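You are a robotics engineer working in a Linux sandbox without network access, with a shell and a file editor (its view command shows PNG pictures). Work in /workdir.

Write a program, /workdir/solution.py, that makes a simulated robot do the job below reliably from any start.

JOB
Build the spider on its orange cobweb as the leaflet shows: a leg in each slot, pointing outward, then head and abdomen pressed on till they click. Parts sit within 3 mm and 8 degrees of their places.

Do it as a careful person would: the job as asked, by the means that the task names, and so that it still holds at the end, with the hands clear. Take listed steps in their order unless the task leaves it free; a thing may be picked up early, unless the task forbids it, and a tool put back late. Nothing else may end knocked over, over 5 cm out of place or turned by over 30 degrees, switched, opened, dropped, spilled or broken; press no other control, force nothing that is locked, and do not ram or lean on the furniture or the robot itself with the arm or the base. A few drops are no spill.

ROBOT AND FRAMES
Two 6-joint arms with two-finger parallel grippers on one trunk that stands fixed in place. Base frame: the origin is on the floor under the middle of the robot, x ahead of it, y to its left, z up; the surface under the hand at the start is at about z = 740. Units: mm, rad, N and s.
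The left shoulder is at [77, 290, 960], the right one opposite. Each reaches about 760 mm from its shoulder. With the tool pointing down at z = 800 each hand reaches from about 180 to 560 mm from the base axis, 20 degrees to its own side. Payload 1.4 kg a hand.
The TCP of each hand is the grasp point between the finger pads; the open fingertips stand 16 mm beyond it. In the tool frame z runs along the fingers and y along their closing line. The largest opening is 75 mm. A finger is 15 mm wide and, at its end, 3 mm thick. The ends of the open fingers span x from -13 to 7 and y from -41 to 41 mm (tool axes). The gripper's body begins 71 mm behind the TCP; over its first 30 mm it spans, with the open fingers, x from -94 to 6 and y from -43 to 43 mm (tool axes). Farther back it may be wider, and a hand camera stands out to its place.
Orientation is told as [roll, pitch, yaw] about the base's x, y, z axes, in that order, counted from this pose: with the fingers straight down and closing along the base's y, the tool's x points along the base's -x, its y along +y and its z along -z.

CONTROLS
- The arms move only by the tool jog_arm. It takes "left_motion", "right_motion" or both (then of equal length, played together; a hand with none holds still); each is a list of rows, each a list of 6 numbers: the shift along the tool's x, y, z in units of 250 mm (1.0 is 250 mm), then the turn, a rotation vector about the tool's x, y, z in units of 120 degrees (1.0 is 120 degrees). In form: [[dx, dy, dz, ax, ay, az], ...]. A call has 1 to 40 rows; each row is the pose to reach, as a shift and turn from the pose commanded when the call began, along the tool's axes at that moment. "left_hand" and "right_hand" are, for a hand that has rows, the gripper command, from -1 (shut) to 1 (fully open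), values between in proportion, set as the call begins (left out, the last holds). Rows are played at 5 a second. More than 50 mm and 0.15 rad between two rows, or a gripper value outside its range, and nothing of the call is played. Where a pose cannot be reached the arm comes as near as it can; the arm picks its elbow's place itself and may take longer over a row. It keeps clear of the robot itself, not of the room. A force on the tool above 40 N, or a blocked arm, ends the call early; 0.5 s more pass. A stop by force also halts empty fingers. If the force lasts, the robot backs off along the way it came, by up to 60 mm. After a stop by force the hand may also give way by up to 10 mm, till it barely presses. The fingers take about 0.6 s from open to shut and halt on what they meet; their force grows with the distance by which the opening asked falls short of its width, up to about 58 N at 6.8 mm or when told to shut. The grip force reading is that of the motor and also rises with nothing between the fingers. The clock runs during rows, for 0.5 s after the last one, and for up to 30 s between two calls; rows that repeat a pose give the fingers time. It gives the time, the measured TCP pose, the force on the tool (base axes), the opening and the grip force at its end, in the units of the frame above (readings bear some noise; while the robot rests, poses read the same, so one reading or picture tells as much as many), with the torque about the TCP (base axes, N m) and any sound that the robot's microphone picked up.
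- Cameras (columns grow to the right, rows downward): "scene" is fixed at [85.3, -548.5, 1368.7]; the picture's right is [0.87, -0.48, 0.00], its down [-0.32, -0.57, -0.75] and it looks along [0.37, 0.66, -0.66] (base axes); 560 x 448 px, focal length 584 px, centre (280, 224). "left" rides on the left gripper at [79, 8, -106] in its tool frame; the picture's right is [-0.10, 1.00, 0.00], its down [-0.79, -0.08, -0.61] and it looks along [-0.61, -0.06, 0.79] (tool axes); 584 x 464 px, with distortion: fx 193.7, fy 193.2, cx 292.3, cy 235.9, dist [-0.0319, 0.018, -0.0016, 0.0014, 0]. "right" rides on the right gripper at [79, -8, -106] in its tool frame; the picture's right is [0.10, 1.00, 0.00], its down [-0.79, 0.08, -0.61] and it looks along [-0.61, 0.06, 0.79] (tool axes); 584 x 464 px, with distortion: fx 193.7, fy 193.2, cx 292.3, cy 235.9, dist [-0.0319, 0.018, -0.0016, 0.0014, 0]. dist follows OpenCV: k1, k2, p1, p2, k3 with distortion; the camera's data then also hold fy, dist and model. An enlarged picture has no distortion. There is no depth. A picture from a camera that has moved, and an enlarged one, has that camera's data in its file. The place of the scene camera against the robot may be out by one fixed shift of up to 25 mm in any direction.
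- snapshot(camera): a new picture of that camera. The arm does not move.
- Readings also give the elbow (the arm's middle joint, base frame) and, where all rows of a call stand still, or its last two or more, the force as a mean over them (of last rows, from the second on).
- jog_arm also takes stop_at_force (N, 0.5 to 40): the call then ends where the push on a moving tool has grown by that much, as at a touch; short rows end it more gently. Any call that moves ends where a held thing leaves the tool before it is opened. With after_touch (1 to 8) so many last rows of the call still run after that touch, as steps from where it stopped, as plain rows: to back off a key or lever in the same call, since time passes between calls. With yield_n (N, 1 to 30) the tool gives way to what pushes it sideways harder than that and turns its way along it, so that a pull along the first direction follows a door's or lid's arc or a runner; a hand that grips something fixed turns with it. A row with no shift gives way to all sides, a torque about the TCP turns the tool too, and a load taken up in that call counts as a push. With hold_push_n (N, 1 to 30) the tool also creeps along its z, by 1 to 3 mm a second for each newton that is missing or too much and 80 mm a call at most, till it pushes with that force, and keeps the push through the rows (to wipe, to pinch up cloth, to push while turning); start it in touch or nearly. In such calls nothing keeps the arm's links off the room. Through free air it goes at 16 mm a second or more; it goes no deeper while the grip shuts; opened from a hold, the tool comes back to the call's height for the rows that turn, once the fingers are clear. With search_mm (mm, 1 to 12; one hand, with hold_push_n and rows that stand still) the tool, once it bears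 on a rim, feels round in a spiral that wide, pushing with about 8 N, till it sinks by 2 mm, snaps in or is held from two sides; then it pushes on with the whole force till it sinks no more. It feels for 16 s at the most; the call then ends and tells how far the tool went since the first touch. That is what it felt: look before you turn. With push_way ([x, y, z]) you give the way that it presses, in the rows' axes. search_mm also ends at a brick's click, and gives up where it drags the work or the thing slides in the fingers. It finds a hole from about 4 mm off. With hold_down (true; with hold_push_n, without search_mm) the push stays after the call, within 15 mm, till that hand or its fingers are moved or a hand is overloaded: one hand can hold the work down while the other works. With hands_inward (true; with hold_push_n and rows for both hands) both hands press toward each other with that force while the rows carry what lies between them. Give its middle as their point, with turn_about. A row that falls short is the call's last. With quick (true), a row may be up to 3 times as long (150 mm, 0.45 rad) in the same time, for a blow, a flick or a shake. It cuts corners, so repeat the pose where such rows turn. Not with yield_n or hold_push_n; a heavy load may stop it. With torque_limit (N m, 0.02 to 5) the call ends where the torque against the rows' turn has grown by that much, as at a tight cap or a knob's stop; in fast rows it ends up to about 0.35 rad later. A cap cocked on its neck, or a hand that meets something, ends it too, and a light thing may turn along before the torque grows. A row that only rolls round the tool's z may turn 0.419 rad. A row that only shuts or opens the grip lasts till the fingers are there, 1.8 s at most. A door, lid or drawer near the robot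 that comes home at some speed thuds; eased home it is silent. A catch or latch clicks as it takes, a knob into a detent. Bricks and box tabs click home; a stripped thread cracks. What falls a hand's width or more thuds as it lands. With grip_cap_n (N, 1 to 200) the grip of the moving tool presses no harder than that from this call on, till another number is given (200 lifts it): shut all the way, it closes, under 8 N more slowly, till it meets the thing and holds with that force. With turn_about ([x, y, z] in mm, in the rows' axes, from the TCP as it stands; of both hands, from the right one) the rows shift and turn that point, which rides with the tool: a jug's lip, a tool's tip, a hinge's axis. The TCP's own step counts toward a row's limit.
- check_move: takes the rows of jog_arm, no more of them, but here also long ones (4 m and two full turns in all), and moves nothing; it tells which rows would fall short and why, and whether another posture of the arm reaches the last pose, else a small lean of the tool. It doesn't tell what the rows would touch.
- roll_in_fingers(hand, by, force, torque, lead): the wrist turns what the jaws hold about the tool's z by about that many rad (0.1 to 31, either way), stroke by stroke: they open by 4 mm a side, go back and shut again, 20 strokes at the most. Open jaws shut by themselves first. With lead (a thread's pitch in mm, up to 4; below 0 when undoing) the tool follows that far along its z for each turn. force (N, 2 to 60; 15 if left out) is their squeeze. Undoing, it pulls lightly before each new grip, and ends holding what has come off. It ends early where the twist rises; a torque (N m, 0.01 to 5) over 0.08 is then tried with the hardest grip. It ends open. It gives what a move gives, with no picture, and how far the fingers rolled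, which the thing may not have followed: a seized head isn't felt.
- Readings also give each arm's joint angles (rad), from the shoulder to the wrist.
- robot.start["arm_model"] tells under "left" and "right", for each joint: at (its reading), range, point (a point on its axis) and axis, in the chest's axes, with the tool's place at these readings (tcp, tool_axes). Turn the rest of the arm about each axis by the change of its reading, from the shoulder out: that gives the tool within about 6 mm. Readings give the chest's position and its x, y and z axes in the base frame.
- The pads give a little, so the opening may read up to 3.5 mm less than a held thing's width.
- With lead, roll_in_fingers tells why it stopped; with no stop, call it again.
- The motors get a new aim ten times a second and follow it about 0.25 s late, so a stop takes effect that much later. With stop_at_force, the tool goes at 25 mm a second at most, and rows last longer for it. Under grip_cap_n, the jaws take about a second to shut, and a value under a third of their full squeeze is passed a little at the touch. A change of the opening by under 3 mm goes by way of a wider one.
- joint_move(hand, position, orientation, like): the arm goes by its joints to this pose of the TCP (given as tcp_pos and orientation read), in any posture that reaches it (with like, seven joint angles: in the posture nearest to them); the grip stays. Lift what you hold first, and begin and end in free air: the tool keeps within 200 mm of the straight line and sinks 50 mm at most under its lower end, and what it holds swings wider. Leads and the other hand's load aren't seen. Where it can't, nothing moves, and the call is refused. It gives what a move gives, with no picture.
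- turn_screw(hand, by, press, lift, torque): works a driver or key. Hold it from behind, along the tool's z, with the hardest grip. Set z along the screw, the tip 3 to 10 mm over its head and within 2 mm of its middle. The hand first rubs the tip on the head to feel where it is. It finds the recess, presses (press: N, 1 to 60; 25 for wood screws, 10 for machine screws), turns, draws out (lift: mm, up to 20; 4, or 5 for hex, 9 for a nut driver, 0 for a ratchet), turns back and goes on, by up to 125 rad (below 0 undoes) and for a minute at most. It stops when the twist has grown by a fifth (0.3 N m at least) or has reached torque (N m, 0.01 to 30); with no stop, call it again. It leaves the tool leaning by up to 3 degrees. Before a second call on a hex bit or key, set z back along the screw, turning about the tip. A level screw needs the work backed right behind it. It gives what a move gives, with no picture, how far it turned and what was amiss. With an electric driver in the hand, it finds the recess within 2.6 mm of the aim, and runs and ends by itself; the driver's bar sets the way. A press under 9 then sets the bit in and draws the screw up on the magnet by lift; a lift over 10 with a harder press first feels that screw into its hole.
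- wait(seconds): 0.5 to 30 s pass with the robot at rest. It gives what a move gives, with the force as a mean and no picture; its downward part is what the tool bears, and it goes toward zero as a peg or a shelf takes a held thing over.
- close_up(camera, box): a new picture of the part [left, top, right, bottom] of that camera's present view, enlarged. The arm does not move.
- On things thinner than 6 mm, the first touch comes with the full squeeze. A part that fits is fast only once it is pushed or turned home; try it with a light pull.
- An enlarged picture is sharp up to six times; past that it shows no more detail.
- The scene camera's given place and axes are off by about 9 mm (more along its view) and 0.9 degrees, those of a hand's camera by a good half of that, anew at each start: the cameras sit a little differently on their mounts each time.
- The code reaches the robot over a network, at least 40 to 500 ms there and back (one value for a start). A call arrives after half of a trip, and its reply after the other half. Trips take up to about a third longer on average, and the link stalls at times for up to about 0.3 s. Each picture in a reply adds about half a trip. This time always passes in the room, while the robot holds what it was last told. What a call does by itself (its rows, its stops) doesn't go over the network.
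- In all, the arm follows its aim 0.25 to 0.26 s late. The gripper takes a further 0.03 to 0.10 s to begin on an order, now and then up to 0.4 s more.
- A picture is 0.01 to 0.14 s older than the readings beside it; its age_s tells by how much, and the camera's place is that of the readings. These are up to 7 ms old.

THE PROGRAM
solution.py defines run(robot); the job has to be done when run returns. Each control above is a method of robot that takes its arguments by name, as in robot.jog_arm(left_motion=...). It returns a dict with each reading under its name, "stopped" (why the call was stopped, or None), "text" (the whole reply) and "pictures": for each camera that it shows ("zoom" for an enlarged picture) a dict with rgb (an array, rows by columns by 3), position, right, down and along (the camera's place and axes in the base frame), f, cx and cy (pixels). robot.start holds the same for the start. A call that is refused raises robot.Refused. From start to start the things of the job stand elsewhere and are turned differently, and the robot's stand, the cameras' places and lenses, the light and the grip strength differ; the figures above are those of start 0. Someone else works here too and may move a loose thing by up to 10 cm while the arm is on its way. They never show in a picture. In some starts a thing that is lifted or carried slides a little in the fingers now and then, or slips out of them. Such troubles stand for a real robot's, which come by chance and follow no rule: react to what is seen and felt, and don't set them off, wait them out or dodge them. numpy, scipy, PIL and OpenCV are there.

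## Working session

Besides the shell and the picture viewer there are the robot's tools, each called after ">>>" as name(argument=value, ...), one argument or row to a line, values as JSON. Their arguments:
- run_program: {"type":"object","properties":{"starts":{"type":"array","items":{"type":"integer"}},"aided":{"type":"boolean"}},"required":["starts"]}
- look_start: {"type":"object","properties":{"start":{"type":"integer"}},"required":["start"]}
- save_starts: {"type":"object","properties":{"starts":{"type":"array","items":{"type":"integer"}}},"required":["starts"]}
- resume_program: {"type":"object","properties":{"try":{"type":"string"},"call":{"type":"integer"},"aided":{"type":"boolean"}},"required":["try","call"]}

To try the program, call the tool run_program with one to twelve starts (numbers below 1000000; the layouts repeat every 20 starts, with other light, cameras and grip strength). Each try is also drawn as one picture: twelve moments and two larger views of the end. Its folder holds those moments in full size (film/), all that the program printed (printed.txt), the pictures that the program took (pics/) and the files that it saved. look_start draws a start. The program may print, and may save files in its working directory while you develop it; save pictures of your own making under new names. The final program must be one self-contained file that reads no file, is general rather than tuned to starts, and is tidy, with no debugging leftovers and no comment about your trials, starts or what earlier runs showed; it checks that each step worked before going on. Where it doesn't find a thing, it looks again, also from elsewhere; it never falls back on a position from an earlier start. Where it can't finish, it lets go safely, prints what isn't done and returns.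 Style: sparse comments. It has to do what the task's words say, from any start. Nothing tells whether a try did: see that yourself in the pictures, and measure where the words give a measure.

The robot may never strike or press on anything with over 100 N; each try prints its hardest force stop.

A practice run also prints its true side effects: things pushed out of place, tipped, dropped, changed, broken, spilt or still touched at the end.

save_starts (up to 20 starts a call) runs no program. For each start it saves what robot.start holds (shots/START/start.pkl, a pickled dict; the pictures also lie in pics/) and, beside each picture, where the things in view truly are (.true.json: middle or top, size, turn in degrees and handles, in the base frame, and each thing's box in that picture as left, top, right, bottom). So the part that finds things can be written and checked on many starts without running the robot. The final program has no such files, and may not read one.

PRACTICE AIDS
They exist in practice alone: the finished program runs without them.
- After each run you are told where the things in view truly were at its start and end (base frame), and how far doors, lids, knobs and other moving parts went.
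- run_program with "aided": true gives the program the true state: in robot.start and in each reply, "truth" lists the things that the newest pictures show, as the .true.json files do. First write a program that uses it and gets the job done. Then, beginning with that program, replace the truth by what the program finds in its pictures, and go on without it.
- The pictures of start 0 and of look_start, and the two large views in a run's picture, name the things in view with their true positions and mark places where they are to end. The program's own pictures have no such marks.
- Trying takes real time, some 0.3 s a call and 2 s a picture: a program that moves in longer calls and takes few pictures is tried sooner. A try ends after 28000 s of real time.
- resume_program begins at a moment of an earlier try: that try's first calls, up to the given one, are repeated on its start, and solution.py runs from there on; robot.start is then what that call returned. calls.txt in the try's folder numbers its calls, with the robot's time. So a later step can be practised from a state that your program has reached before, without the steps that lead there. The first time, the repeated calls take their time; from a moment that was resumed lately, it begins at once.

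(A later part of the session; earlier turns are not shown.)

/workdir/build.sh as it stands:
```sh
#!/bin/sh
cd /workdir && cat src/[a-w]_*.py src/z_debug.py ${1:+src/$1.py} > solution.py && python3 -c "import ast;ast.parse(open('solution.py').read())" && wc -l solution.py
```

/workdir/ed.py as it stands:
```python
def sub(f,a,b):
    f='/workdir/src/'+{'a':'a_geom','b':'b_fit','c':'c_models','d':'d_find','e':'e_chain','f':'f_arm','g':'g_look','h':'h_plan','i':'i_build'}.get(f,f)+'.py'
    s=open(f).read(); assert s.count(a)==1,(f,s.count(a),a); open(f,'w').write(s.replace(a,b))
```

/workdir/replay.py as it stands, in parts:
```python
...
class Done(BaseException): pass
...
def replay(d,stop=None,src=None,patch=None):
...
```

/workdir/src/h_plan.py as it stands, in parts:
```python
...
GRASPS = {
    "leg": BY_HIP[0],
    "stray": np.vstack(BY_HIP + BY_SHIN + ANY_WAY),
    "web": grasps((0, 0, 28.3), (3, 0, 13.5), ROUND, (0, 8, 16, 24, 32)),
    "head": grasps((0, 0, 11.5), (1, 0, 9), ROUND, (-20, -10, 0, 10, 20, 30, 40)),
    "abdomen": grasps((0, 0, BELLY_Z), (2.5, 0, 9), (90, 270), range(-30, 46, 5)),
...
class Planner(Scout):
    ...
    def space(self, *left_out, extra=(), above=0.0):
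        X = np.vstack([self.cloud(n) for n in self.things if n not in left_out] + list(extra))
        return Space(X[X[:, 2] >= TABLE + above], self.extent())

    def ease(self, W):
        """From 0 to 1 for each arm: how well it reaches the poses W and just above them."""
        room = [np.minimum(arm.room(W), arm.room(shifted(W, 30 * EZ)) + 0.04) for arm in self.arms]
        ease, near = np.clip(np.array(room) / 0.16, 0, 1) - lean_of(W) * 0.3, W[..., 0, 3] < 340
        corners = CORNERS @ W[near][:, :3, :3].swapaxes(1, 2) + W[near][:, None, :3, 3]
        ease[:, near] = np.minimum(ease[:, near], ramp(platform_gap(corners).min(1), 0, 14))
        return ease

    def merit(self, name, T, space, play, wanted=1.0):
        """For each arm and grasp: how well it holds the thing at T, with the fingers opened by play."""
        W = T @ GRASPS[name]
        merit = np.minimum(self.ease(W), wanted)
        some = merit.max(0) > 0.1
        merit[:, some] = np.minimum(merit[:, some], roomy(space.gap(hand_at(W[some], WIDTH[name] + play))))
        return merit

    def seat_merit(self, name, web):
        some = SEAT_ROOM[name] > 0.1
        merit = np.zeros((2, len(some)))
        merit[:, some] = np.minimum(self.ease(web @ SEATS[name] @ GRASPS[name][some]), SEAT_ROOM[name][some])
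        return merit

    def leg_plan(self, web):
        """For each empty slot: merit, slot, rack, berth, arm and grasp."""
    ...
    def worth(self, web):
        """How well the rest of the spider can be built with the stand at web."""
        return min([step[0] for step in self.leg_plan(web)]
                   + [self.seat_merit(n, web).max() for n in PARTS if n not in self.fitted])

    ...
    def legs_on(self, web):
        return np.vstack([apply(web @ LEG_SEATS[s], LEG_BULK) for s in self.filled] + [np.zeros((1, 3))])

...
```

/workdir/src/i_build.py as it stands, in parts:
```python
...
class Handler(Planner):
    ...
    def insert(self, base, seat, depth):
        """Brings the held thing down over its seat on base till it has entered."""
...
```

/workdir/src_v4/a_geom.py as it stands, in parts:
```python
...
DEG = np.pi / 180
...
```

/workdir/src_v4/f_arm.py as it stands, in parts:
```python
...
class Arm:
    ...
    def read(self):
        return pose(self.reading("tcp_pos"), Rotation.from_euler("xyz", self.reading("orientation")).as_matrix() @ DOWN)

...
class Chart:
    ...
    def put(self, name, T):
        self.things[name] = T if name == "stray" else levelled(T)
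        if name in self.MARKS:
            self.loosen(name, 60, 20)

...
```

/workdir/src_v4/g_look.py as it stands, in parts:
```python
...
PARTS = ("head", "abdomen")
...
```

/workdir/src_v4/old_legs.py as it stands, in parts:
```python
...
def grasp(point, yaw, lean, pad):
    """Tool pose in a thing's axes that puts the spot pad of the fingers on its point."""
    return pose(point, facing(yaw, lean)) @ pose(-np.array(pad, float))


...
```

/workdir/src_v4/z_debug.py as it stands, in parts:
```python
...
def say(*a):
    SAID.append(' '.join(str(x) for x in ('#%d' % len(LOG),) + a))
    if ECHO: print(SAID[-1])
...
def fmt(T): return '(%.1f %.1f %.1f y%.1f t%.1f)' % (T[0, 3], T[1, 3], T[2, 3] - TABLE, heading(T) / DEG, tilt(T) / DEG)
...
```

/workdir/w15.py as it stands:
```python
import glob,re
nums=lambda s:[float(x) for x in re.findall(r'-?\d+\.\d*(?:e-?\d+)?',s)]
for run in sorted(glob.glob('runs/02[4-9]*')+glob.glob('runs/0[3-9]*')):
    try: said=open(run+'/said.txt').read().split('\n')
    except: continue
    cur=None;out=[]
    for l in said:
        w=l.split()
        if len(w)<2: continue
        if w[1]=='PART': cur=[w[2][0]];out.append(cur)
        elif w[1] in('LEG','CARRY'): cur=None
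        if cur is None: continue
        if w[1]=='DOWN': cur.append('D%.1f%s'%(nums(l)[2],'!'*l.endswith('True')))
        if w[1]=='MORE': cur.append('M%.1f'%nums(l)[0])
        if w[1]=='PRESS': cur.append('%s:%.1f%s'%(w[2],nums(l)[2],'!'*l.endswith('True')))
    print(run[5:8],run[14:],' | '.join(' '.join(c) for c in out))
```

>>> run_program(
  starts=[47,43,50,51,52,53,54,55,56,57],
)

```text
start 47: the program ran to its end; ended at 495 s after 249 calls; force stops 0; side effects: none; picture: runs/028_start47/film.png
truly, at the start (base frame, mm): cobweb stand middle [525.0, -34.0, 760.0], turned 91.0 degrees; spider leg middle [438.0, 154.0, 772.0], turned 90.0 degrees; spider leg middle [480.0, 154.0, 772.0], turned 90.0 degrees; spider leg middle [522.0, 154.0, 772.0], turned 90.0 degrees; spider leg middle [564.0, 154.0, 772.0], turned 90.0 degrees; spider leg middle [438.0, -190.0, 772.0], turned -90.0 degrees; spider leg middle [480.0, -190.0, 772.0], turned -90.0 degrees; spider leg middle [522.0, -190.0, 772.0], turned -90.0 degrees; spider leg middle [564.0, -190.0, 772.0], turned -90.0 degrees; spider head middle [315.0, 35.0, 753.0], turned 124.0 degrees; spider abdomen middle [329.0, -79.0, 761.0], turned -38.0 degrees; pelvis middle [366.0, -458.0, 753.0], turned -80.0 degrees; ribcage middle [371.0, -358.0, 765.0], turned -98.0 degrees; grinning skull middle [452.0, -428.0, 773.0], turned -105.0 degrees; backbone middle [451.0, -338.0, 758.0], turned -70.0 degrees; graveyard plinth middle [501.0, -593.0, 771.0], turned -90.0 degrees
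truly, at the end (base frame, mm): cobweb stand middle [455.0, -6.0, 760.0], turned 92.0 degrees; spider leg middle [471.0, 47.0, 776.0], turned 74.0 degrees; spider leg middle [496.0, 31.0, 776.0], turned 42.0 degrees; spider leg middle [444.0, -59.0, 776.0], turned -102.0 degrees; spider leg middle [417.0, -45.0, 776.0], turned -135.0 degrees; spider leg middle [473.0, -57.0, 776.0], turned -71.0 degrees; spider leg middle [441.0, 47.0, 776.0], turned 106.0 degrees; spider leg middle [498.0, -40.0, 776.0], turned -39.0 degrees; spider leg middle [415.0, 31.0, 776.0], turned 138.0 degrees; spider head middle [455.0, -6.0, 785.0], turned 92.0 degrees; spider abdomen middle [388.0, -7.0, 777.0], turned 91.0 degrees; ribcage middle [371.0, -358.0, 765.0], turned -98.0 degrees; pelvis middle [366.0, -458.0, 753.0], turned -80.0 degrees; grinning skull middle [452.0, -428.0, 773.0], turned -105.0 degrees; backbone middle [451.0, -338.0, 758.0], turned -70.0 degrees; leg bone middle [564.0, -369.0, 767.0], turned 180.0 degrees
[]
calls 249 pics 84 cpu 39

start 43: the program ran to its end; ended at 537 s after 258 calls; force stops 0; side effects: none; picture: runs/028_start43/film.png
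truly, at the start (base frame, mm): cobweb stand middle [519.0, -20.0, 760.0], turned 89.0 degrees; spider leg middle [388.0, 154.0, 772.0], turned 90.0 degrees; spider leg middle [430.0, 154.0, 772.0], turned 90.0 degrees; spider leg middle [472.0, 154.0, 772.0], turned 90.0 degrees; spider leg middle [514.0, 154.0, 772.0], turned 90.0 degrees; spider leg middle [388.0, -190.0, 772.0], turned -90.0 degrees; spider leg middle [430.0, -190.0, 772.0], turned -90.0 degrees; spider leg middle [472.0, -190.0, 772.0], turned -90.0 degrees; spider leg middle [514.0, -190.0, 772.0], turned -90.0 degrees; spider head middle [306.0, 127.0, 753.0], turned -130.0 degrees; spider abdomen middle [312.0, -52.0, 761.0], turned -46.0 degrees; ribcage middle [321.0, -358.0, 765.0], turned -98.0 degrees; backbone middle [401.0, -338.0, 758.0], turned -70.0 degrees; leg bone middle [514.0, -331.0, 767.0], turned 180.0 degrees; grinning skull middle [402.0, -428.0, 773.0], turned -105.0 degrees; leg bone middle [514.0, -369.0, 767.0], turned 180.0 degrees
truly, at the end (base frame, mm): cobweb stand middle [487.0, -17.0, 760.0], turned 89.0 degrees; spider leg middle [474.0, 36.0, 776.0], turned 103.0 degrees; spider leg middle [529.0, 17.0, 776.0], turned 40.0 degrees; spider leg middle [504.0, 35.0, 776.0], turned 71.0 degrees; spider leg middle [446.0, -55.0, 776.0], turned -137.0 degrees; spider leg middle [472.0, -70.0, 776.0], turned -106.0 degrees; spider leg middle [502.0, -70.0, 776.0], turned -74.0 degrees; spider leg middle [527.0, -54.0, 776.0], turned -42.0 degrees; spider leg middle [448.0, 22.0, 776.0], turned 135.0 degrees; spider head middle [487.0, -17.0, 785.0], turned 89.0 degrees; spider abdomen middle [420.0, -16.0, 777.0], turned 89.0 degrees; ribcage middle [321.0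, -358.0, 765.0], turned -98.0 degrees; pelvis middle [316.0, -458.0, 753.0], turned -80.0 degrees; grinning skull middle [402.0, -428.0, 773.0], turned -105.0 degrees; backbone middle [401.0, -338.0, 758.0], turned -70.0 degrees; leg bone middle [514.0, -369.0, 767.0], turned 180.0 degrees
[]
calls 258 pics 85 cpu 35

start 50: the program ran to its end; ended at 550 s after 264 calls; force stops 0; side effects: none; picture: runs/028_start50/film.png
truly, at the start (base frame, mm): cobweb stand middle [527.0, -19.0, 760.0], turned 13.0 degrees; spider leg middle [438.0, 154.0, 772.0], turned 90.0 degrees; spider leg middle [480.0, 154.0, 772.0], turned 90.0 degrees; spider leg middle [522.0, 154.0, 772.0], turned 90.0 degrees; spider leg middle [564.0, 154.0, 772.0], turned 90.0 degrees; spider leg middle [438.0, -190.0, 772.0], turned -90.0 degrees; spider leg middle [480.0, -190.0, 772.0], turned -90.0 degrees; spider leg middle [522.0, -190.0, 772.0], turned -90.0 degrees; spider leg middle [564.0, -190.0, 772.0], turned -90.0 degrees; spider head middle [350.0, -29.0, 753.0], turned -42.0 degrees; spider abdomen middle [348.0, -205.0, 761.0], turned 21.0 degrees; pelvis middle [366.0, -458.0, 753.0], turned -80.0 degrees; ribcage middle [371.0, -358.0, 765.0], turned -98.0 degrees; grinning skull middle [452.0, -428.0, 773.0], turned -105.0 degrees; backbone middle [451.0, -338.0, 758.0], turned -70.0 degrees; graveyard plinth middle [501.0, -593.0, 771.0], turned -90.0 degrees
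truly, at the end (base frame, mm): cobweb stand middle [485.0, -8.0, 760.0], turned 73.0 degrees; spider leg middle [516.0, 38.0, 776.0], turned 56.0 degrees; spider leg middle [487.0, 47.0, 776.0], turned 87.0 degrees; spider leg middle [457.0, -54.0, 776.0], turned -121.0 degrees; spider leg middle [436.0, -32.0, 776.0], turned -153.0 degrees; spider leg middle [514.0, -54.0, 776.0], turned -57.0 degrees; spider leg middle [458.0, 40.0, 776.0], turned 119.0 degrees; spider leg middle [535.0, 14.0, 776.0], turned 23.0 degrees; spider leg middle [485.0, -62.0, 776.0], turned -89.0 degrees; spider head middle [485.0, -8.0, 785.0], turned 72.0 degrees; spider abdomen middle [421.0, 12.0, 777.0], turned 74.0 degrees; ribcage middle [371.0, -358.0, 765.0], turned -98.0 degrees; pelvis middle [366.0, -458.0, 753.0], turned -80.0 degrees; grinning skull middle [452.0, -428.0, 773.0], turned -105.0 degrees; backbone middle [451.0, -338.0, 758.0], turned -70.0 degrees; leg bone middle [564.0, -369.0, 767.0], turned 180.0 degrees
Setback: the head is not where it was
[]
calls 264 pics 87 cpu 47

start 51: the program ran to its end; ended at 601 s after 298 calls; force stops 0; side effects: none; picture: runs/028_start51/film.png
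truly, at the start (base frame, mm): cobweb stand middle [490.0, 49.0, 760.0], turned -92.0 degrees; spider leg middle [438.0, 204.0, 772.0], turned 90.0 degrees; spider leg middle [480.0, 204.0, 772.0], turned 90.0 degrees; spider leg middle [522.0, 204.0, 772.0], turned 90.0 degrees; spider leg middle [564.0, 204.0, 772.0], turned 90.0 degrees; spider leg middle [438.0, -140.0, 772.0], turned -90.0 degrees; spider leg middle [480.0, -140.0, 772.0], turned -90.0 degrees; spider leg middle [522.0, -140.0, 772.0], turned -90.0 degrees; spider leg middle [564.0, -140.0, 772.0], turned -90.0 degrees; spider head middle [332.0, 225.0, 753.0], turned 127.0 degrees; spider abdomen middle [313.0, -113.0, 761.0], turned -118.0 degrees; ribcage middle [371.0, -308.0, 765.0], turned -98.0 degrees; backbone middle [451.0, -288.0, 758.0], turned -70.0 degrees; grinning skull middle [452.0, -378.0, 773.0], turned -105.0 degrees; leg bone middle [564.0, -281.0, 767.0], turned 180.0 degrees; leg bone middle [564.0, -319.0, 767.0], turned 180.0 degrees
truly, at the end (base frame, mm): cobweb stand middle [462.0, 17.0, 760.0], turned -78.0 degrees; spider leg middle [456.0, -38.0, 776.0], turned -96.0 degrees; spider leg middle [428.0, -27.0, 776.0], turned -128.0 degrees; spider leg middle [493.0, 62.0, 776.0], turned 56.0 degrees; spider leg middle [464.0, 71.0, 776.0], turned 88.0 degrees; spider leg middle [508.0, -13.0, 776.0], turned -32.0 degrees; spider leg middle [414.0, 43.0, 776.0], turned 152.0 degrees; spider leg middle [435.0, 64.0, 776.0], turned 119.0 degrees; spider leg middle [486.0, -33.0, 776.0], turned -64.0 degrees; spider head middle [462.0, 17.0, 785.0], turned -79.0 degrees; spider abdomen middle [528.0, 30.0, 777.0], turned -78.0 degrees; pelvis middle [366.0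, -408.0, 753.0], turned -80.0 degrees; ribcage middle [371.0, -308.0, 765.0], turned -98.0 degrees; grinning skull middle [452.0, -378.0, 773.0], turned -105.0 degrees; backbone middle [451.0, -288.0, 758.0], turned -70.0 degrees; graveyard plinth middle [501.0, -543.0, 771.0], turned -90.0 degrees
[]
calls 298 pics 93 cpu 41

start 52: the program ran to its end; ended at 437 s after 237 calls; force stops 0; side effects: none; picture: runs/028_start52/film.png
truly, at the start (base frame, mm): cobweb stand middle [370.0, 23.0, 760.0], turned -91.0 degrees; spider leg middle [288.0, 204.0, 772.0], turned 90.0 degrees; spider leg middle [330.0, 204.0, 772.0], turned 90.0 degrees; spider leg middle [372.0, 204.0, 772.0], turned 90.0 degrees; spider leg middle [414.0, 204.0, 772.0], turned 90.0 degrees; spider leg middle [288.0, -140.0, 772.0], turned -90.0 degrees; spider leg middle [330.0, -140.0, 772.0], turned -90.0 degrees; spider leg middle [372.0, -140.0, 772.0], turned -90.0 degrees; spider leg middle [414.0, -140.0, 772.0], turned -90.0 degrees; spider head middle [481.0, 189.0, 753.0], turned -124.0 degrees; spider abdomen middle [498.0, -206.0, 761.0], turned -17.0 degrees; backbone middle [301.0, -288.0, 758.0], turned -70.0 degrees; leg bone middle [414.0, -281.0, 767.0], turned 180.0 degrees; ribcage middle [221.0, -308.0, 765.0], turned -98.0 degrees; leg bone middle [414.0, -319.0, 767.0], turned 180.0 degrees; grinning skull middle [302.0, -378.0, 773.0], turned -105.0 degrees
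truly, at the end (base frame, mm): cobweb stand middle [372.0, 24.0, 760.0], turned -91.0 degrees; spider leg middle [353.0, -28.0, 776.0], turned -109.0 degrees; spider leg middle [329.0, -10.0, 776.0], turned -141.0 degrees; spider leg middle [412.0, 61.0, 776.0], turned 43.0 degrees; spider leg middle [386.0, 77.0, 776.0], turned 74.0 degrees; spider leg middle [383.0, -30.0, 776.0], turned -78.0 degrees; spider leg middle [410.0, -15.0, 776.0], turned -46.0 degrees; spider leg middle [330.0, 60.0, 776.0], turned 139.0 degrees; spider leg middle [356.0, 77.0, 776.0], turned 107.0 degrees; spider head middle [372.0, 24.0, 785.0], turned -92.0 degrees; spider abdomen middle [439.0, 23.0, 777.0], turned -91.0 degrees; grinning skull middle [302.0, -378.0, 773.0], turned -105.0 degrees; ribcage middle [221.0, -308.0, 765.0], turned -98.0 degrees; pelvis middle [216.0, -408.0, 753.0], turned -80.0 degrees; backbone middle [301.0, -288.0, 758.0], turned -70.0 degrees; leg bone middle [414.0, -319.0, 767.0], turned 180.0 degrees
[]
calls 237 pics 82 cpu 33

start 53: the program ran to its end; ended at 221 s after 67 calls; force stops 0; side effects: none; picture: runs/028_start53/film.png
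truly, at the start (base frame, mm): cobweb stand middle [481.0, -24.0, 760.0], turned -97.0 degrees; spider leg middle [438.0, 154.0, 772.0], turned 90.0 degrees; spider leg middle [480.0, 154.0, 772.0], turned 90.0 degrees; spider leg middle [522.0, 154.0, 772.0], turned 90.0 degrees; spider leg middle [564.0, 154.0, 772.0], turned 90.0 degrees; spider leg middle [438.0, -190.0, 772.0], turned -90.0 degrees; spider leg middle [480.0, -190.0, 772.0], turned -90.0 degrees; spider leg middle [522.0, -190.0, 772.0], turned -90.0 degrees; spider leg middle [564.0, -190.0, 772.0], turned -90.0 degrees; spider head middle [316.0, 47.0, 753.0], turned 72.0 degrees; spider abdomen middle [366.0, -187.0, 761.0], turned -110.0 degrees; pelvis middle [366.0, -458.0, 753.0], turned -80.0 degrees; ribcage middle [371.0, -358.0, 765.0], turned -98.0 degrees; grinning skull middle [452.0, -428.0, 773.0], turned -105.0 degrees; backbone middle [451.0, -338.0, 758.0], turned -70.0 degrees; graveyard plinth middle [501.0, -593.0, 771.0], turned -90.0 degrees
truly, at the end (base frame, mm): cobweb stand middle [461.0, -6.0, 760.0], turned -93.0 degrees; spider leg middle [438.0, 154.0, 772.0], turned 90.0 degrees; spider leg middle [480.0, 154.0, 772.0], turned 90.0 degrees; spider leg middle [522.0, 154.0, 772.0], turned 90.0 degrees; spider leg middle [564.0, 154.0, 772.0], turned 90.0 degrees; spider leg middle [438.0, -190.0, 772.0], turned -90.0 degrees; spider leg middle [480.0, -190.0, 772.0], turned -90.0 degrees; spider leg middle [522.0, -190.0, 772.0], turned -90.0 degrees; spider leg middle [420.0, 31.0, 776.0], turned 138.0 degrees; spider head middle [316.0, 47.0, 753.0], turned 72.0 degrees; spider abdomen middle [366.0, -187.0, 761.0], turned -110.0 degrees; ribcage middle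 [371.0, -358.0, 765.0], turned -98.0 degrees; pelvis middle [366.0, -458.0, 753.0], turned -80.0 degrees; grinning skull middle [452.0, -428.0, 773.0], turned -105.0 degrees; backbone middle [451.0, -338.0, 758.0], turned -70.0 degrees; leg bone middle [564.0, -369.0, 767.0], turned 180.0 degrees
Setback: the web is not where it was
['7 of the legs', 'head', 'abdomen']
calls 67 pics 27 cpu 934

start 54: the program ran to its end; ended at 531 s after 251 calls; force stops 0; side effects: none; picture: runs/028_start54/film.png
truly, at the start (base frame, mm): cobweb stand middle [501.0, 50.0, 760.0], turned -89.0 degrees; spider leg middle [438.0, 204.0, 772.0], turned 90.0 degrees; spider leg middle [480.0, 204.0, 772.0], turned 90.0 degrees; spider leg middle [522.0, 204.0, 772.0], turned 90.0 degrees; spider leg middle [564.0, 204.0, 772.0], turned 90.0 degrees; spider leg middle [438.0, -140.0, 772.0], turned -90.0 degrees; spider leg middle [480.0, -140.0, 772.0], turned -90.0 degrees; spider leg middle [522.0, -140.0, 772.0], turned -90.0 degrees; spider leg middle [564.0, -140.0, 772.0], turned -90.0 degrees; spider head middle [363.0, 136.0, 753.0], turned -90.0 degrees; spider abdomen middle [319.0, -60.0, 761.0], turned -101.0 degrees; pelvis middle [366.0, -408.0, 753.0], turned -80.0 degrees; ribcage middle [371.0, -308.0, 765.0], turned -98.0 degrees; grinning skull middle [452.0, -378.0, 773.0], turned -105.0 degrees; backbone middle [451.0, -288.0, 758.0], turned -70.0 degrees; graveyard plinth middle [501.0, -543.0, 771.0], turned -90.0 degrees
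truly, at the end (base frame, mm): cobweb stand middle [445.0, 30.0, 760.0], turned 0.0 degrees; spider leg middle [483.0, 70.0, 776.0], turned 46.0 degrees; spider leg middle [393.0, 13.0, 776.0], turned -162.0 degrees; spider leg middle [498.0, 44.0, 776.0], turned 15.0 degrees; spider leg middle [410.0, -11.0, 776.0], turned -131.0 degrees; spider leg middle [497.0, 13.0, 776.0], turned -18.0 degrees; spider leg middle [407.0, 69.0, 776.0], turned 134.0 degrees; spider leg middle [481.0, -11.0, 776.0], turned -50.0 degrees; spider leg middle [392.0, 44.0, 776.0], turned 166.0 degrees; spider head middle [445.0, 30.0, 785.0], turned 1.0 degrees; spider abdomen middle [445.0, 97.0, 777.0], turned 0.0 degrees; pelvis middle [366.0, -408.0, 753.0], turned -80.0 degrees; ribcage middle [371.0, -308.0, 765.0], turned -98.0 degrees; grinning skull middle [452.0, -378.0, 773.0], turned -105.0 degrees; backbone middle [451.0, -288.0, 758.0], turned -70.0 degrees; graveyard plinth middle [501.0, -543.0, 771.0], turned -90.0 degrees
[]
calls 251 pics 83 cpu 39

start 55: the program ran to its end; ended at 533 s after 272 calls; force stops 0; side effects: none; picture: runs/028_start55/film.png
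truly, at the start (base frame, mm): cobweb stand middle [476.0, -7.0, 760.0], turned -87.0 degrees; spider leg middle [438.0, 154.0, 772.0], turned 90.0 degrees; spider leg middle [480.0, 154.0, 772.0], turned 90.0 degrees; spider leg middle [522.0, 154.0, 772.0], turned 90.0 degrees; spider leg middle [564.0, 154.0, 772.0], turned 90.0 degrees; spider leg middle [438.0, -190.0, 772.0], turned -90.0 degrees; spider leg middle [480.0, -190.0, 772.0], turned -90.0 degrees; spider leg middle [522.0, -190.0, 772.0], turned -90.0 degrees; spider leg middle [564.0, -190.0, 772.0], turned -90.0 degrees; spider head middle [291.0, 86.0, 753.0], turned 9.0 degrees; spider abdomen middle [318.0, -40.0, 761.0], turned 169.0 degrees; pelvis middle [366.0, -458.0, 753.0], turned -80.0 degrees; ribcage middle [371.0, -358.0, 765.0], turned -98.0 degrees; grinning skull middle [452.0, -428.0, 773.0], turned -105.0 degrees; backbone middle [451.0, -338.0, 758.0], turned -70.0 degrees; graveyard plinth middle [501.0, -593.0, 771.0], turned -90.0 degrees
truly, at the end (base frame, mm): cobweb stand middle [448.0, -7.0, 760.0], turned -87.0 degrees; spider leg middle [485.0, 33.0, 776.0], turned 47.0 degrees; spider leg middle [434.0, -60.0, 776.0], turned -104.0 degrees; spider leg middle [408.0, -45.0, 776.0], turned -137.0 degrees; spider leg middle [459.0, 47.0, 776.0], turned 79.0 degrees; spider leg middle [404.0, 26.0, 776.0], turned 143.0 degrees; spider leg middle [429.0, 45.0, 776.0], turned 111.0 degrees; spider leg middle [489.0, -43.0, 776.0], turned -41.0 degrees; spider leg middle [464.0, -60.0, 776.0], turned -73.0 degrees; spider head middle [448.0, -7.0, 785.0], turned -87.0 degrees; spider abdomen middle [515.0, -3.0, 777.0], turned -87.0 degrees; ribcage middle [371.0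, -358.0, 765.0], turned -98.0 degrees; pelvis middle [366.0, -458.0, 753.0], turned -80.0 degrees; grinning skull middle [452.0, -428.0, 773.0], turned -105.0 degrees; backbone middle [451.0, -338.0, 758.0], turned -70.0 degrees; leg bone middle [564.0, -369.0, 767.0], turned 180.0 degrees
[]
calls 272 pics 87 cpu 43

start 56: the program ran to its end; ended at 657 s after 279 calls; force stops 0; side effects: none; picture: runs/028_start56/film.png
truly, at the start (base frame, mm): cobweb stand middle [526.0, 36.0, 760.0], turned 10.0 degrees; spider leg middle [388.0, 204.0, 772.0], turned 90.0 degrees; spider leg middle [430.0, 204.0, 772.0], turned 90.0 degrees; spider leg middle [472.0, 204.0, 772.0], turned 90.0 degrees; spider leg middle [514.0, 204.0, 772.0], turned 90.0 degrees; spider leg middle [388.0, -140.0, 772.0], turned -90.0 degrees; spider leg middle [430.0, -140.0, 772.0], turned -90.0 degrees; spider leg middle [472.0, -140.0, 772.0], turned -90.0 degrees; spider leg middle [514.0, -140.0, 772.0], turned -90.0 degrees; spider head middle [342.0, 85.0, 753.0], turned 58.0 degrees; spider abdomen middle [283.0, -119.0, 761.0], turned 1.0 degrees; pelvis middle [316.0, -408.0, 753.0], turned -80.0 degrees; grinning skull middle [402.0, -378.0, 773.0], turned -105.0 degrees; ribcage middle [321.0, -308.0, 765.0], turned -98.0 degrees; backbone middle [401.0, -288.0, 758.0], turned -70.0 degrees; graveyard plinth middle [451.0, -543.0, 771.0], turned -90.0 degrees
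truly, at the end (base frame, mm): cobweb stand middle [404.0, 12.0, 760.0], turned -36.0 degrees; spider leg middle [458.0, 22.0, 776.0], turned 10.0 degrees; spider leg middle [409.0, -42.0, 776.0], turned -86.0 degrees; spider leg middle [455.0, -8.0, 776.0], turned -22.0 degrees; spider leg middle [351.0, -1.0, 776.0], turned -167.0 degrees; spider leg middle [369.0, 54.0, 776.0], turned 130.0 degrees; spider leg middle [352.0, 29.0, 776.0], turned 162.0 degrees; spider leg middle [436.0, -32.0, 776.0], turned -54.0 degrees; spider leg middle [397.0, 67.0, 776.0], turned 98.0 degrees; spider head middle [404.0, 13.0, 785.0], turned -36.0 degrees; spider abdomen middle [443.0, 67.0, 777.0], turned -35.0 degrees; ribcage middle [321.0, -308.0, 765.0], turned -98.0 degrees; pelvis middle [316.0, -408.0, 753.0], turned -80.0 degrees; grinning skull middle [402.0, -378.0, 773.0], turned -105.0 degrees; backbone middle [401.0, -288.0, 758.0], turned -70.0 degrees; leg bone middle [514.0, -319.0, 767.0], turned 180.0 degrees
Setback: the abdomen is not where it was
[]
calls 279 pics 90 cpu 66

start 57: the program ran to its end; ended at 591 s after 271 calls; force stops 0; side effects: none; picture: runs/028_start57/film.png
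truly, at the start (base frame, mm): cobweb stand middle [388.0, 0.0, 760.0], turned -90.0 degrees; spider leg middle [338.0, 154.0, 772.0], turned 90.0 degrees; spider leg middle [380.0, 154.0, 772.0], turned 90.0 degrees; spider leg middle [422.0, 154.0, 772.0], turned 90.0 degrees; spider leg middle [464.0, 154.0, 772.0], turned 90.0 degrees; spider leg middle [338.0, -190.0, 772.0], turned -90.0 degrees; spider leg middle [380.0, -190.0, 772.0], turned -90.0 degrees; spider leg middle [422.0, -190.0, 772.0], turned -90.0 degrees; spider leg middle [464.0, -190.0, 772.0], turned -90.0 degrees; spider head middle [232.0, 93.0, 753.0], turned -40.0 degrees; spider abdomen middle [525.0, -197.0, 761.0], turned 156.0 degrees; backbone middle [351.0, -338.0, 758.0], turned -70.0 degrees; ribcage middle [271.0, -358.0, 765.0], turned -98.0 degrees; leg bone middle [464.0, -331.0, 767.0], turned 180.0 degrees; leg bone middle [464.0, -369.0, 767.0], turned 180.0 degrees; grinning skull middle [352.0, -428.0, 773.0], turned -105.0 degrees
truly, at the end (base frame, mm): cobweb stand middle [389.0, -1.0, 760.0], turned -89.0 degrees; spider leg middle [429.0, -38.0, 776.0], turned -43.0 degrees; spider leg middle [373.0, -54.0, 776.0], turned -107.0 degrees; spider leg middle [427.0, 38.0, 776.0], turned 45.0 degrees; spider leg middle [347.0, -37.0, 776.0], turned -139.0 degrees; spider leg middle [402.0, -54.0, 776.0], turned -76.0 degrees; spider leg middle [345.0, 33.0, 776.0], turned 143.0 degrees; spider leg middle [371.0, 51.0, 776.0], turned 108.0 degrees; spider leg middle [401.0, 53.0, 776.0], turned 76.0 degrees; spider head middle [389.0, -1.0, 785.0], turned -89.0 degrees; spider abdomen middle [456.0, 0.0, 777.0], turned -88.0 degrees; ribcage middle [271.0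, -358.0, 765.0], turned -98.0 degrees; grinning skull middle [352.0, -428.0, 773.0], turned -105.0 degrees; pelvis middle [266.0, -458.0, 753.0], turned -80.0 degrees; backbone middle [351.0, -338.0, 758.0], turned -70.0 degrees; leg bone middle [464.0, -369.0, 767.0], turned 180.0 degrees
[]
calls 271 pics 90 cpu 43
```

```bash
cd /workdir && tail -n 32 runs/028_start53/said.txt | sed -E 's/([0-9]\.[0-9]{2})[0-9]+/\1/g; s/ +/ /g' | cut -c1-200; python3 w15.py | tail -n 10
```

```text
#17 rack1 0.84 408 [-3.85 -1.4 -2.71 -0.23 -0.88 0.28]
#19 web 0.99 547 [-3.23 -2.79 2.75 0.25 0.27 0.17]
#22 rack0 0.85 418 [-7.6 -0.33 3.51 0.27 -0.67 -0.37]
#24 web 0.98 525 [ 2.84 0.89 3.4 0.27 -0.44 -0.23]
#24 web(493.2 -32.1 0.0 y-98.3 t0.0) rack0(515.4 114.4 0.0 y88.5 t0.0) rack1(509.1 -167.9 0.0 y-91.4 t0.0) head(330.8 46.8 0.0 y71.6 t0.0) abdomen(375.2 -190.0 0.0 y-110.9 t0.0)
#24 CARRY web right (493.2 -32.1 0.0 y-98.3 t0.0) (463.2 -22.1 0.0 y-98.3 t0.0) 0
#28 web 0.11 58 [-28.61 16.63 2.8 0.71 2.41 -3.05]
#28 TROUBLE the web is not where it was
#33 CARRY web right (551.6 -12.4 0.0 y-94.2 t0.0) (471.6 -12.4 0.0 y-94.2 t0.0) 24
#37 web 0.98 495 [ 1.11 -1.08 0.3 0.11 0.32 -0.43]
#40 web 0.91 384 [-1.09 -0.68 0.13 -0.05 -0.06 -0.02]
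#42 set down (471.5 -13.0 -0.5 y-94.3 t0.1) 7.8 32.9
#46 web 0.97 489 [0.3 1.19 1.54 0.13 0.28 0.03]
#46 LEG right 63.0 0 0.95 10
#49 rack1 0.78 346 [ 2.4 -1.09 -2.88 -0.33 -0.33 -0.05]
#49 leg shows 31 1.0
#52 rack1 0.89 182 [ 0.78 -0.33 -0.75 -0.12 -0.18 0.12]
#52 held [ 0.57 0. -1.33 0. -0.29 0. ] 7.0
#53 INTO web 0
#56 web 0.88 487 [-1.9 1.9 4.52 0.37 0.53 0.51]
#56 in hand 0.88 64 [0.15 0.12 0.05 0.04 0.02 0.02] 7.0
#58 web 0.85 359 [-0.26 -0.13 0.58 -0.06 0.22 0.06]
#60 web 0.87 256 [ 0.12 0.07 0.27 -0.12 0.09 0.07]
#61 aimed [0. 0.] [ 0.71 -0.08 15.54 -0.21 -0.04 -0.05]
#62 DOWN [-0.53 0.14 -0.05 -0.1 0.13 -0.08] [-4.7 -4.9 5.7] False
#66 web 0.84 293 [ 0.51 0.63 1.08 -0.06 0.14 -0.07]
#66 leg shows 31 1.0
028 43 h D5.9 M2.2 18:-3.1! | a D-0.0!
028 47 h D5.1 M1.9 18:-2.9! | a D-0.1!
028 50 h | h D5.8 M2.3 18:-2.6! | a D-0.3!
028 51 h D6.5 M2.9 18:-1.9! | a D-0.2!
028 52 h D6.6 M3.6 18:-1.0! | a D0.5!
028 53 
028 54 h D6.3 M2.6 18:-1.9! | a D-1.2!
028 55 h D6.4 M2.2 18:-1.9! | a D-0.3!
028 56 h D6.8 M3.4 18:-1.1! | a | a D0.0!
028 57 h D5.9 M3.0 18:-1.8! | a D0.3!
```

```bash
cd /workdir && cat replay.py dev.py k6.py
```

```text
"""replay.py RUN [module]: runs the current solution.py on the logged replies of RUN"""
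import pickle,glob,sys,json,os,numpy as np,cv2
class Done(BaseException): pass
class Replay:
    class Refused(Exception): pass
    def __init__(s,d,stop=None):
        s.start,s.log=pickle.load(open(d+'/log.pkl','rb'));s.k=0;s.stop=stop;s.d=d
        s.files=sorted(f for f in glob.glob(d+'/pics/*.png') if not os.path.basename(f).startswith('000'))
        s.start=dict(s.start,pictures={c:s.pic(d+f'/pics/000_{c}.png') for c in('left','right','scene')});s.n=0
    def pic(s,f):
        P=json.load(open(f[:-4]+'.json'));P['rgb']=cv2.imread(f)[...,::-1].copy();return P
    def __getattr__(s,c):
        def f(**a):
            if s.k>=len(s.log) or s.k==s.stop: raise Done()
            c0,a0,o=s.log[s.k];s.k+=1
            if c0!=c: print('DIVERGED at',s.k,c0,c);raise Done()
            if isinstance(o,str): raise s.Refused(o)
            o=dict(o)
            if o.get('pictures'):
                (key,p),=o['pictures'].items();s.file=s.files[s.n];o['pictures']={key:dict(p,rgb=s.pic(s.file)['rgb'])};s.n+=1
            return o
        return f
def replay(d,stop=None,src=None,patch=None):
    G={'__name__':'sol'};exec(compile(open(src or d+'/solution.py').read(),'sol','exec'),G)
    if patch: patch(G)
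    R=Replay(d,stop);J=[];init=G['Scout'].__init__
    def grab(self,r): J.append(self);init(self,r)
    G['Scout'].__init__=grab
    try: G['run'](R)
    except Done: pass
    return G,J[0],R
def picfile(d,k):
    st,log=pickle.load(open(d+'/log.pkl','rb'));files=sorted(f for f in glob.glob(d+'/pics/*.png') if not os.path.basename(f).startswith('000'))
    return files[sum(c[0] in('snapshot','close_up') for c in log[:k])-1]
if __name__=='__main__':
    if sys.argv[1]=='pic': print(*[picfile(sys.argv[2],int(k)) for k in sys.argv[3:]])
    else: replay(sys.argv[1],src='solution.py',patch=lambda G:G.update(ECHO=True))
import json,cv2,numpy as np
np.set_printoptions(precision=2,suppress=True,linewidth=160)
def load(path):
    path=path[:-4] if path.endswith('.png') else path
    P=json.load(open(path+'.json'))
    for k in('position','right','down','along','dist'):
        if k in P: P[k]=np.array(P[k],float)
    P['rgb']=cv2.imread(path+'.png')[...,::-1].copy(); return P
def KM(P): return np.array([[P['f'],0,P['cx']],[0,P.get('fy',P['f']),P['cy']],[0,0,1]])
def lib(*names):
    import glob
    src=''.join(open(f).read() for f in sorted(glob.glob('/workdir/src/[a-w]_*.py')) if not names or f.split('/')[-1][0] in names)
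    return compile(src,'lib','exec')
def campose(P):
    T=np.eye(4);u,_,v=np.linalg.svd(np.array([P['right'],P['down'],P['along']]).T);T[:3,:3]=u@v;T[:3,3]=P['position'];return T
def draw(view,items,sc=2,name=None):
    im=cv2.resize(np.clip(view.rgb,0,255).astype(np.uint8),None,fx=sc,fy=sc,interpolation=cv2.INTER_CUBIC)[...,::-1].copy()
    for k,(model,T) in enumerate(items):
        col=[(0,255,0),(255,255,0),(0,255,255),(255,0,255)][k%4]
        for g in model(np.linalg.inv(T)[:3,3]):
            for p in (view.project(g[0]@T[:3,:3].T+T[:3,3])+0.5)*sc-0.5:
                if abs(p).max()<5000: cv2.circle(im,tuple(int(round(a*16)) for a in p),12,col,-1,cv2.LINE_AA,4)
    if name: cv2.imwrite(name,im)
    return im
def grid(ims,n,name):
    H=max(i.shape[0] for i in ims);W=max(i.shape[1] for i in ims)
    o=[cv2.copyMakeBorder(i,0,H-i.shape[0],0,W-i.shape[1],0) for i in ims]
    while len(o)%n:o.append(0*o[0])
    cv2.imwrite(name,np.vstack([np.hstack(o[i:i+n]) for i in range(0,len(o),n)]))
def bundle(G,views,Ts,mk,p0,sp,reaches=(8,6,4,3,3),fix=None):
    """joint fit of shape params p and one pose per view; mk(p) gives a model with a fixed set of marks per eye"""
    p=np.array(p0,float);Ts=list(Ts);n=len(p);sp=np.broadcast_to(sp,n)
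    for reach in reaches:
        rows=[];models=[mk(p+0.01*e) for e in np.eye(n)];m0=mk(p)
        for k,(v,T) in enumerate(zip(views,Ts)):
            eye=np.linalg.inv(T)[:3,3]
            X0=np.vstack([g[0] for g in m0(eye)])
            X,uv,nn,R=G['responses'](v,T,m0,reach);d,w=G['peaks'](R,reach)
            from scipy.spatial import cKDTree
            idx=cKDTree(X0).query(X)[1]
            J=np.zeros((len(X),n+6*len(Ts)))
            for j,m in enumerate(models):
                X1=np.vstack([g[0] for g in m(eye)])
                X1=X1[idx] if len(X1)==len(X0) else X1[cKDTree(X1).query(X)[1]]
                J[:,j]=((v.project(G['apply'](T,X1))-uv)*nn).sum(1)/0.01
            J[:,n+6*k:n+6*k+6]=G['slopes'](v,T,X,nn);rows.append((J,d,w))
        J,d,w0=[np.concatenate(a) for a in zip(*rows)];x=np.zeros(J.shape[1])
        W=np.r_[1/sp**2,np.tile(1/np.array([20,20,20,.1,.1,.1])**2 if fix is None else 1/fix**2,len(Ts))];off=np.r_[p-p0,np.zeros(6*len(Ts))]
        for sc in np.geomspace(reach,0.8,8):
            w=w0/(1+((d-J@x)/sc)**2)**2
            H=J.T@(J*w[:,None])+np.diag(W);x=np.linalg.solve(H,J.T@(w*d)-W*off)
        p+=x[:n];Ts=[T@G['twist'](x[n+6*k:n+6*k+6]) for k,T in enumerate(Ts)]
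        r=d-J@x;print(reach,'inl',(w0*(abs(r)<1)).sum().round(),'of',len(d),'rms',np.sqrt((w*r*r).sum()/w.sum()).round(3))
    return p,Ts,np.sqrt(np.diag(np.linalg.inv(H)))[:n]
def bundle2(G,groups,p0,sp,sig,reaches=(8,6,4,3,3),quiet=False):
    """groups: [prior,T,[(view,mk)]]; one pose per group, mk(p)->model"""
    from scipy.spatial import cKDTree
    p=np.array(p0,float);n=len(p);sp=np.broadcast_to(sp,n);m=len(groups)
    for reach in reaches:
        rows=[]
        for k,(T0,T,vs) in enumerate(groups):
            eye=np.linalg.inv(T)[:3,3]
            for v,mk in vs:
                m0=mk(p);X0=np.vstack([g[0] for g in m0(eye)])
                X,uv,nn,R=G['responses'](v,T,m0,reach);d,w=G['peaks'](R,reach);idx=cKDTree(X0).query(X)[1]
                J=np.zeros((len(X),n+6*m))
                for j,e in enumerate(np.eye(n)):
                    X1=np.vstack([g[0] for g in mk(p+0.01*e)(eye)])
                    X1=X1[idx] if len(X1)==len(X0) else X1[cKDTree(X1).query(X)[1]]
                    J[:,j]=np.clip(((v.project(G['apply'](T,X1))-uv)*nn).sum(1)/0.01,-60,60)
                J[:,n+6*k:n+6*k+6]=G['slopes'](v,T,X,nn);rows.append((J,d,w))
        J,d,w0=[np.concatenate(a) for a in zip(*rows)];x=np.zeros(J.shape[1])
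        W=np.r_[1/sp**2,np.tile(1/sig**2,m)];off=np.r_[p-p0,np.concatenate([G['untwist'](np.linalg.inv(g[0])@g[1]) for g in groups])]
        for sc in np.geomspace(reach,0.8,8):
            w=w0/(1+((d-J@x)/sc)**2)**2*min(1,(3/reach)**2)
            H=J.T@(J*w[:,None])+np.diag(W);x=np.linalg.solve(H,J.T@(w*d)-W*off)
        p+=x[:n]
        for k,g in enumerate(groups): g[1]=g[1]@G['twist'](x[n+6*k:n+6*k+6])
        r=d-J@x
        if not quiet: print(reach,'inl',(w0*(abs(r)<1)).sum().round(),'of',len(d),'rms',np.sqrt((w*r*r).sum()/w.sum()).round(3))
    return p,np.sqrt(np.diag(np.linalg.inv(H)))[:n]
from dev import *
import pickle,time,sys
exec(lib('a','b','c','d','e','f','g','h'))
def truth(s):
    D={}
    for c in ('scene','left','right'):
        for t in json.load(open(f'/workdir/shots/{s}/pics/000_{c}.true.json'))['things']:
            D.setdefault(t['name'],set()).add((t['centre'][0],t['centre'][1],t['yaw']))
    L=sorted(D['spider leg']);ys=sorted({l[1] for l in L});x0=L[0][0]
    th={n:flat(*list(D[k])[0][:2],list(D[k])[0][2]*DEG) for n,k in (('web','cobweb stand'),('head','spider head'),('abdomen','spider abdomen'))}
    th['rack0']=flat(x0+63,ys[1]-30,90*DEG);th['rack1']=flat(x0+63,ys[0]+30,-90*DEG);return th
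def mk(s):
    class R: start=pickle.load(open(f'shots/{s}/start.pkl','rb'))
    p=Planner(R);p.things.update(truth(s));p.racked={r:list(BERTHS) for r in RACKS};p.area=p.extent();return p
f=lambda T:'(%.0f %.0f %.0f)'%(T[0,3],T[1,3],heading(T)/DEG)
if __name__=='__main__':
  for s in range(20):
    p=mk(s);t=time.time();w=p.things['web'];g=p.stand_place();o=[s,f(w),'%.2f'%p.worth(w)]
    if g is not w:
        o+=['->',f(g),'%.2f'%p.worth(g)]
        for n in PARTS:
            if p.in_lane(n,g): T=p.aside(n,g);o+=[n[:4],f(p.things[n]),f(T)];p.things[n]=T
        o+=['carry %.2f'%np.minimum(p.merit('web',w,p.space('web'),16),p.merit('web',g,p.space('web'),12)).max()]
        p.things['web']=g
    p.filled=list(range(8));p.racked={r:[] for r in RACKS}
    for n in PARTS:
        m=p.merit(n,p.things[n],p.space(n),16,p.seat_merit(n,g)).max();o+=[n[0]+'%.2f'%m]
        if m<FAIR:
            try: T=p.aside(n,g);o+=['regrasp',f(p.things[n]),f(T)];p.things[n]=T;o+=['%.2f'%p.merit(n,p.things[n],p.space(n),16,p.seat_merit(n,g)).max()]
            except Trouble as e:o+=[e]
        del p.things[n];p.fitted.append(n)
    print(*o,'%.1fs'%(time.time()-t))
```

```bash
cd /workdir && cat > w16.py <<'EOF'
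from replay import *
np.set_printoptions(precision=2,suppress=True,linewidth=170)
def patch(G):
    arr=G['Builder'].arrange
    def f(self):
        if self.filled: raise Done()
        return arr(self)
    G['Builder'].arrange=f
G,j,R=replay('runs/028_start53',patch=patch)
globals().update(G)
web=j.things['web']
print({n:fmt(T) for n,T in j.things.items()},j.area,[a.offsets/DEG for a in j.arms],[len(a.shunned) for a in j.arms])
print([(round(s[0],2),s[1],s[3],s[4].name) for s in j.leg_plan(web)],[j.seat_merit(n,web).max() for n in PARTS])
take=j.merit("web", web, j.space("web", *PARTS, extra=[j.legs_on(web)]), 16)
print('take',take.max(1), j.ease(web@GRASPS['web']).max(1))
pickle.dump(dict(things=j.things,area=j.area,off=[a.offsets for a in j.arms],racked=j.racked,filled=j.filled),open('s53.pkl','wb'))
EOF
timeout 550 python3 w16.py
```

```text
Setback: the web is not where it was
calls 66 pics 27 cpu 40
{'rack0': '(515.4 113.1 0.0 y88.4 t0.0)', 'rack1': '(508.6 -169.5 0.0 y-91.5 t0.0)', 'head': '(330.8 46.8 0.0 y71.6 t0.0)', 'abdomen': '(375.2 -190.0 0.0 y-110.9 t0.0)', 'web': '(472.2 -14.9 0.0 y-94.0 t0.0)'} [[ 302.27 -235.43]
 [ 593.64  182.  ]] [array([-0.33,  0.32, -0.58, -3.62,  1.12, -0.65]), array([-1.86,  0.56,  0.08, -0.94, -1.19, -0.57])] [0, 0]
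[(np.float64(0.92), 1, 21.0, 'right'), (np.float64(0.27), 2, -63.0, 'left'), (np.float64(0.2), 3, -21.0, 'left'), (np.float64(1.0), 4, 63.0, 'left'), (np.float64(0.35), 5, 21.0, 'left'), (np.float64(1.0), 6, -63.0, 'right'), (np.float64(0.95), 7, -21.0, 'right')] [np.float64(0.9476401224401697), np.float64(0.4526880967016575)]
take [0.92 1.  ] [1. 1.]
```

```bash
cd /workdir && cat > w17.py <<'EOF'
import glob,re
rows=[]
for run in sorted(glob.glob('runs/02[0-9]*')+glob.glob('runs/0[3-9]*')):
    try: said=open(run+'/said.txt').read().split('\n')
    except: continue
    cur=None
    for l in said:
        w=l.split()
        if len(w)<2: continue
        if w[1]=='LEG': cur=[float(w[5]),run[5:],w[2],w[3],w[4],w[6],0,[]];rows.append(cur)
        elif w[1] in('PART','CARRY','inspect','LET'): cur=None
        if cur is None: continue
        if w[1]=='DOWN': cur[6]+=1
        if w[1]=='TROUBLE': cur[7].append(' '.join(w[2:])[:50])
import numpy as np
m=np.array([r[0] for r in rows]);print(len(m),np.histogram(m,[-1,.1,.2,.3,.4,.5,.7,1.1])[0])
for r in sorted(rows):
    if r[0]<0.4 or r[7] or r[6]>2: print(*r)
EOF
python3 w17.py
```

```text
379 [  0   0   1   3   3  18 354]
0.22 026_start36 right 21.0 5 10 2 []
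0.33 027_start46 left -63.0 2 20 1 []
0.38 027_start49 left -21.0 5 15 1 []
0.38 027_start49 left -63.0 2 20 1 []
0.81 025_start10 left -21.0 4 10 2 ['the left arm fell short: stopped in row 4 (left ha', 'the web is not where it was']
0.86 022_start5 right 63.0 7 15 41 ['the leg would not go in', 'the leg would not go in', 'the leg would not go in', 'the leg would not go in', 'the left arm fell short: out of reach', 'could not find a leg that is missing', 'could not find a leg that is missing']
0.87 025_start11 left -63.0 7 25 3 []
0.87 027_start43 left -63.0 2 25 3 ['the leg has slid in the fingers']
0.87 027_start43 left -63.0 2 25 5 ['the leg has slid in the fingers', 'the leg has slid in the fingers']
0.95 022_start5 left -63.0 4 20 4 ['the left hand met something on its way down', 'the leg is not over its seat', 'the web is not where it was']
0.95 023_start7 right -21.0 6 10 3 []
1.0 025_start10 left 21.0 5 5 3 []
1.0 028_start51 right -21.0 0 0 4 []
```

```bash
cd /workdir && cat > /tmp/e.py <<'EOF'
import sys; sys.path.insert(0,'/workdir')
from ed import sub
sub('h','''        """For each empty slot: merit, slot, rack, berth, arm and grasp."""''','''        """For each empty slot: merit (against the best that its leg allows), slot, rack, berth, arm and grasp."""''')
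sub('h','''        M = np.minimum(put[:, :, None], take[:, None]).transpose(1, 2, 0, 3)
''','''        M = np.minimum(put[:, :, None], take[:, None]) / np.clip(take.max((0, 2)), 0.1, 1)[:, None]
        M = M.transpose(1, 2, 0, 3)
''')
sub('h','''        if score > 0.5:
            return web
''','''        if score > 0.5 or self.fitted:
            return web
''')
sub('i','self.arranged, self.inspected, self.unfound = False, False, 0','self.arranged_at, self.inspected, self.unfound = None, False, 0')
sub('i','        self.arranged = True\n','        self.arranged_at = self.setbacks\n')
sub('i','''        elif not self.arranged or self.worth(self.things["web"]) < 0.2:''','''        elif self.arranged_at is None or (self.arranged_at < self.setbacks and self.worth(self.things["web"]) < 0.25):''')
sub('i','''        say('INTO', base, key)
''','''        say('INTO', base, key)
        self.setbacks += base != "web"
''')
EOF
python3 /tmp/e.py && ./build.sh x4 && timeout 560 python3 k6.py
```

```text
2103 solution.py
0 (388 -3 -93) 0.95 h0.74 a0.00 regrasp (223 -85 91) (261 -111 171) 0.95 1.3s
1 (449 -23 -85) 0.62 h0.00 regrasp (603 5 117) (296 -111 137) 0.80 a0.45 0.3s
2 (380 -22 -92) 0.95 h0.00 regrasp (217 -222 11) (246 -175 -69) 0.37 a-0.00 regrasp (552 -10 122) (531 -100 -178) 0.97 7.2s
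3 (519 -20 89) -0.00 -> (449 -10 89) 0.81 carry 0.87 h0.95 a0.60 4.8s
4 (519 -22 -86) 0.00 -> (449 -12 -101) 0.85 head (373 24 -95) (346 129 -95) abdo (352 -88 -47) (346 -156 -47) carry 0.87 h0.95 a0.90 8.6s
5 (423 80 87) 0.00 -> (353 60 72) 0.81 carry 1.00 h0.80 a0.92 4.3s
6 (502 -20 -87) 0.00 -> (442 -10 -87) 0.90 head (336 -21 -61) (346 -156 -61) carry 0.92 h0.95 a0.82 4.3s
7 (525 -34 91) -0.00 -> (455 -4 91) 0.71 carry 0.87 h0.95 a0.67 11.2s
8 (550 30 1) -0.00 -> (410 30 1) 0.90 abdo (378 30 116) (346 193 116) carry 0.87 h0.18 regrasp (329 -214 174) (361 -167 134) 0.95 a0.84 20.9s
9 (490 -26 -86) 0.00 -> (450 -6 -86) 0.87 abdo (320 -13 -134) (346 -156 -134) carry 1.00 h0.95 a0.87 3.7s
10 (527 -19 13) -0.00 -> (447 1 73) 0.91 head (350 -29 -42) (331 135 -42) carry 0.87 h0.95 a0.92 15.8s
11 (490 49 -92) 0.00 -> (420 39 -77) 0.80 carry 1.00 h0.18 regrasp (332 225 127) (338 194 87) 0.95 a0.95 3.8s
12 (370 23 -91) 0.95 h0.95 a0.95 0.1s
13 (481 -24 -97) -0.00 -> (451 -4 -97) 0.88 carry 1.00 h0.82 a0.90 0.9s
14 (501 50 -89) -0.00 -> (441 20 -89) 0.75 carry 1.00 h0.95 a0.23 regrasp (319 -60 -101) (343 -121 -101) 0.90 5.0s
15 (476 -7 -87) 0.33 -> (446 -7 -87) 0.90 abdo (318 -40 169) (338 -156 -151) carry 1.00 h0.43 a0.90 2.8s
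16 (526 36 10) -0.00 -> (436 16 70) 0.89 head (342 85 58) (296 134 58) carry 0.88 h0.95 a1.00 16.5s
17 (388 0 -90) 0.95 h0.06 regrasp (232 93 -40) (261 -112 -60) 0.82 a0.00 regrasp (525 -197 156) (261 -112 176) 0.95 1.9s
18 (444 23 -101) 0.87 h0.69 a0.00 regrasp (276 -4 -135) (276 -31 -155) 0.90 0.2s
19 (453 34 -93) 0.27 -> (433 24 -78) 0.82 carry 1.00 h0.84 a0.48 0.6s
```

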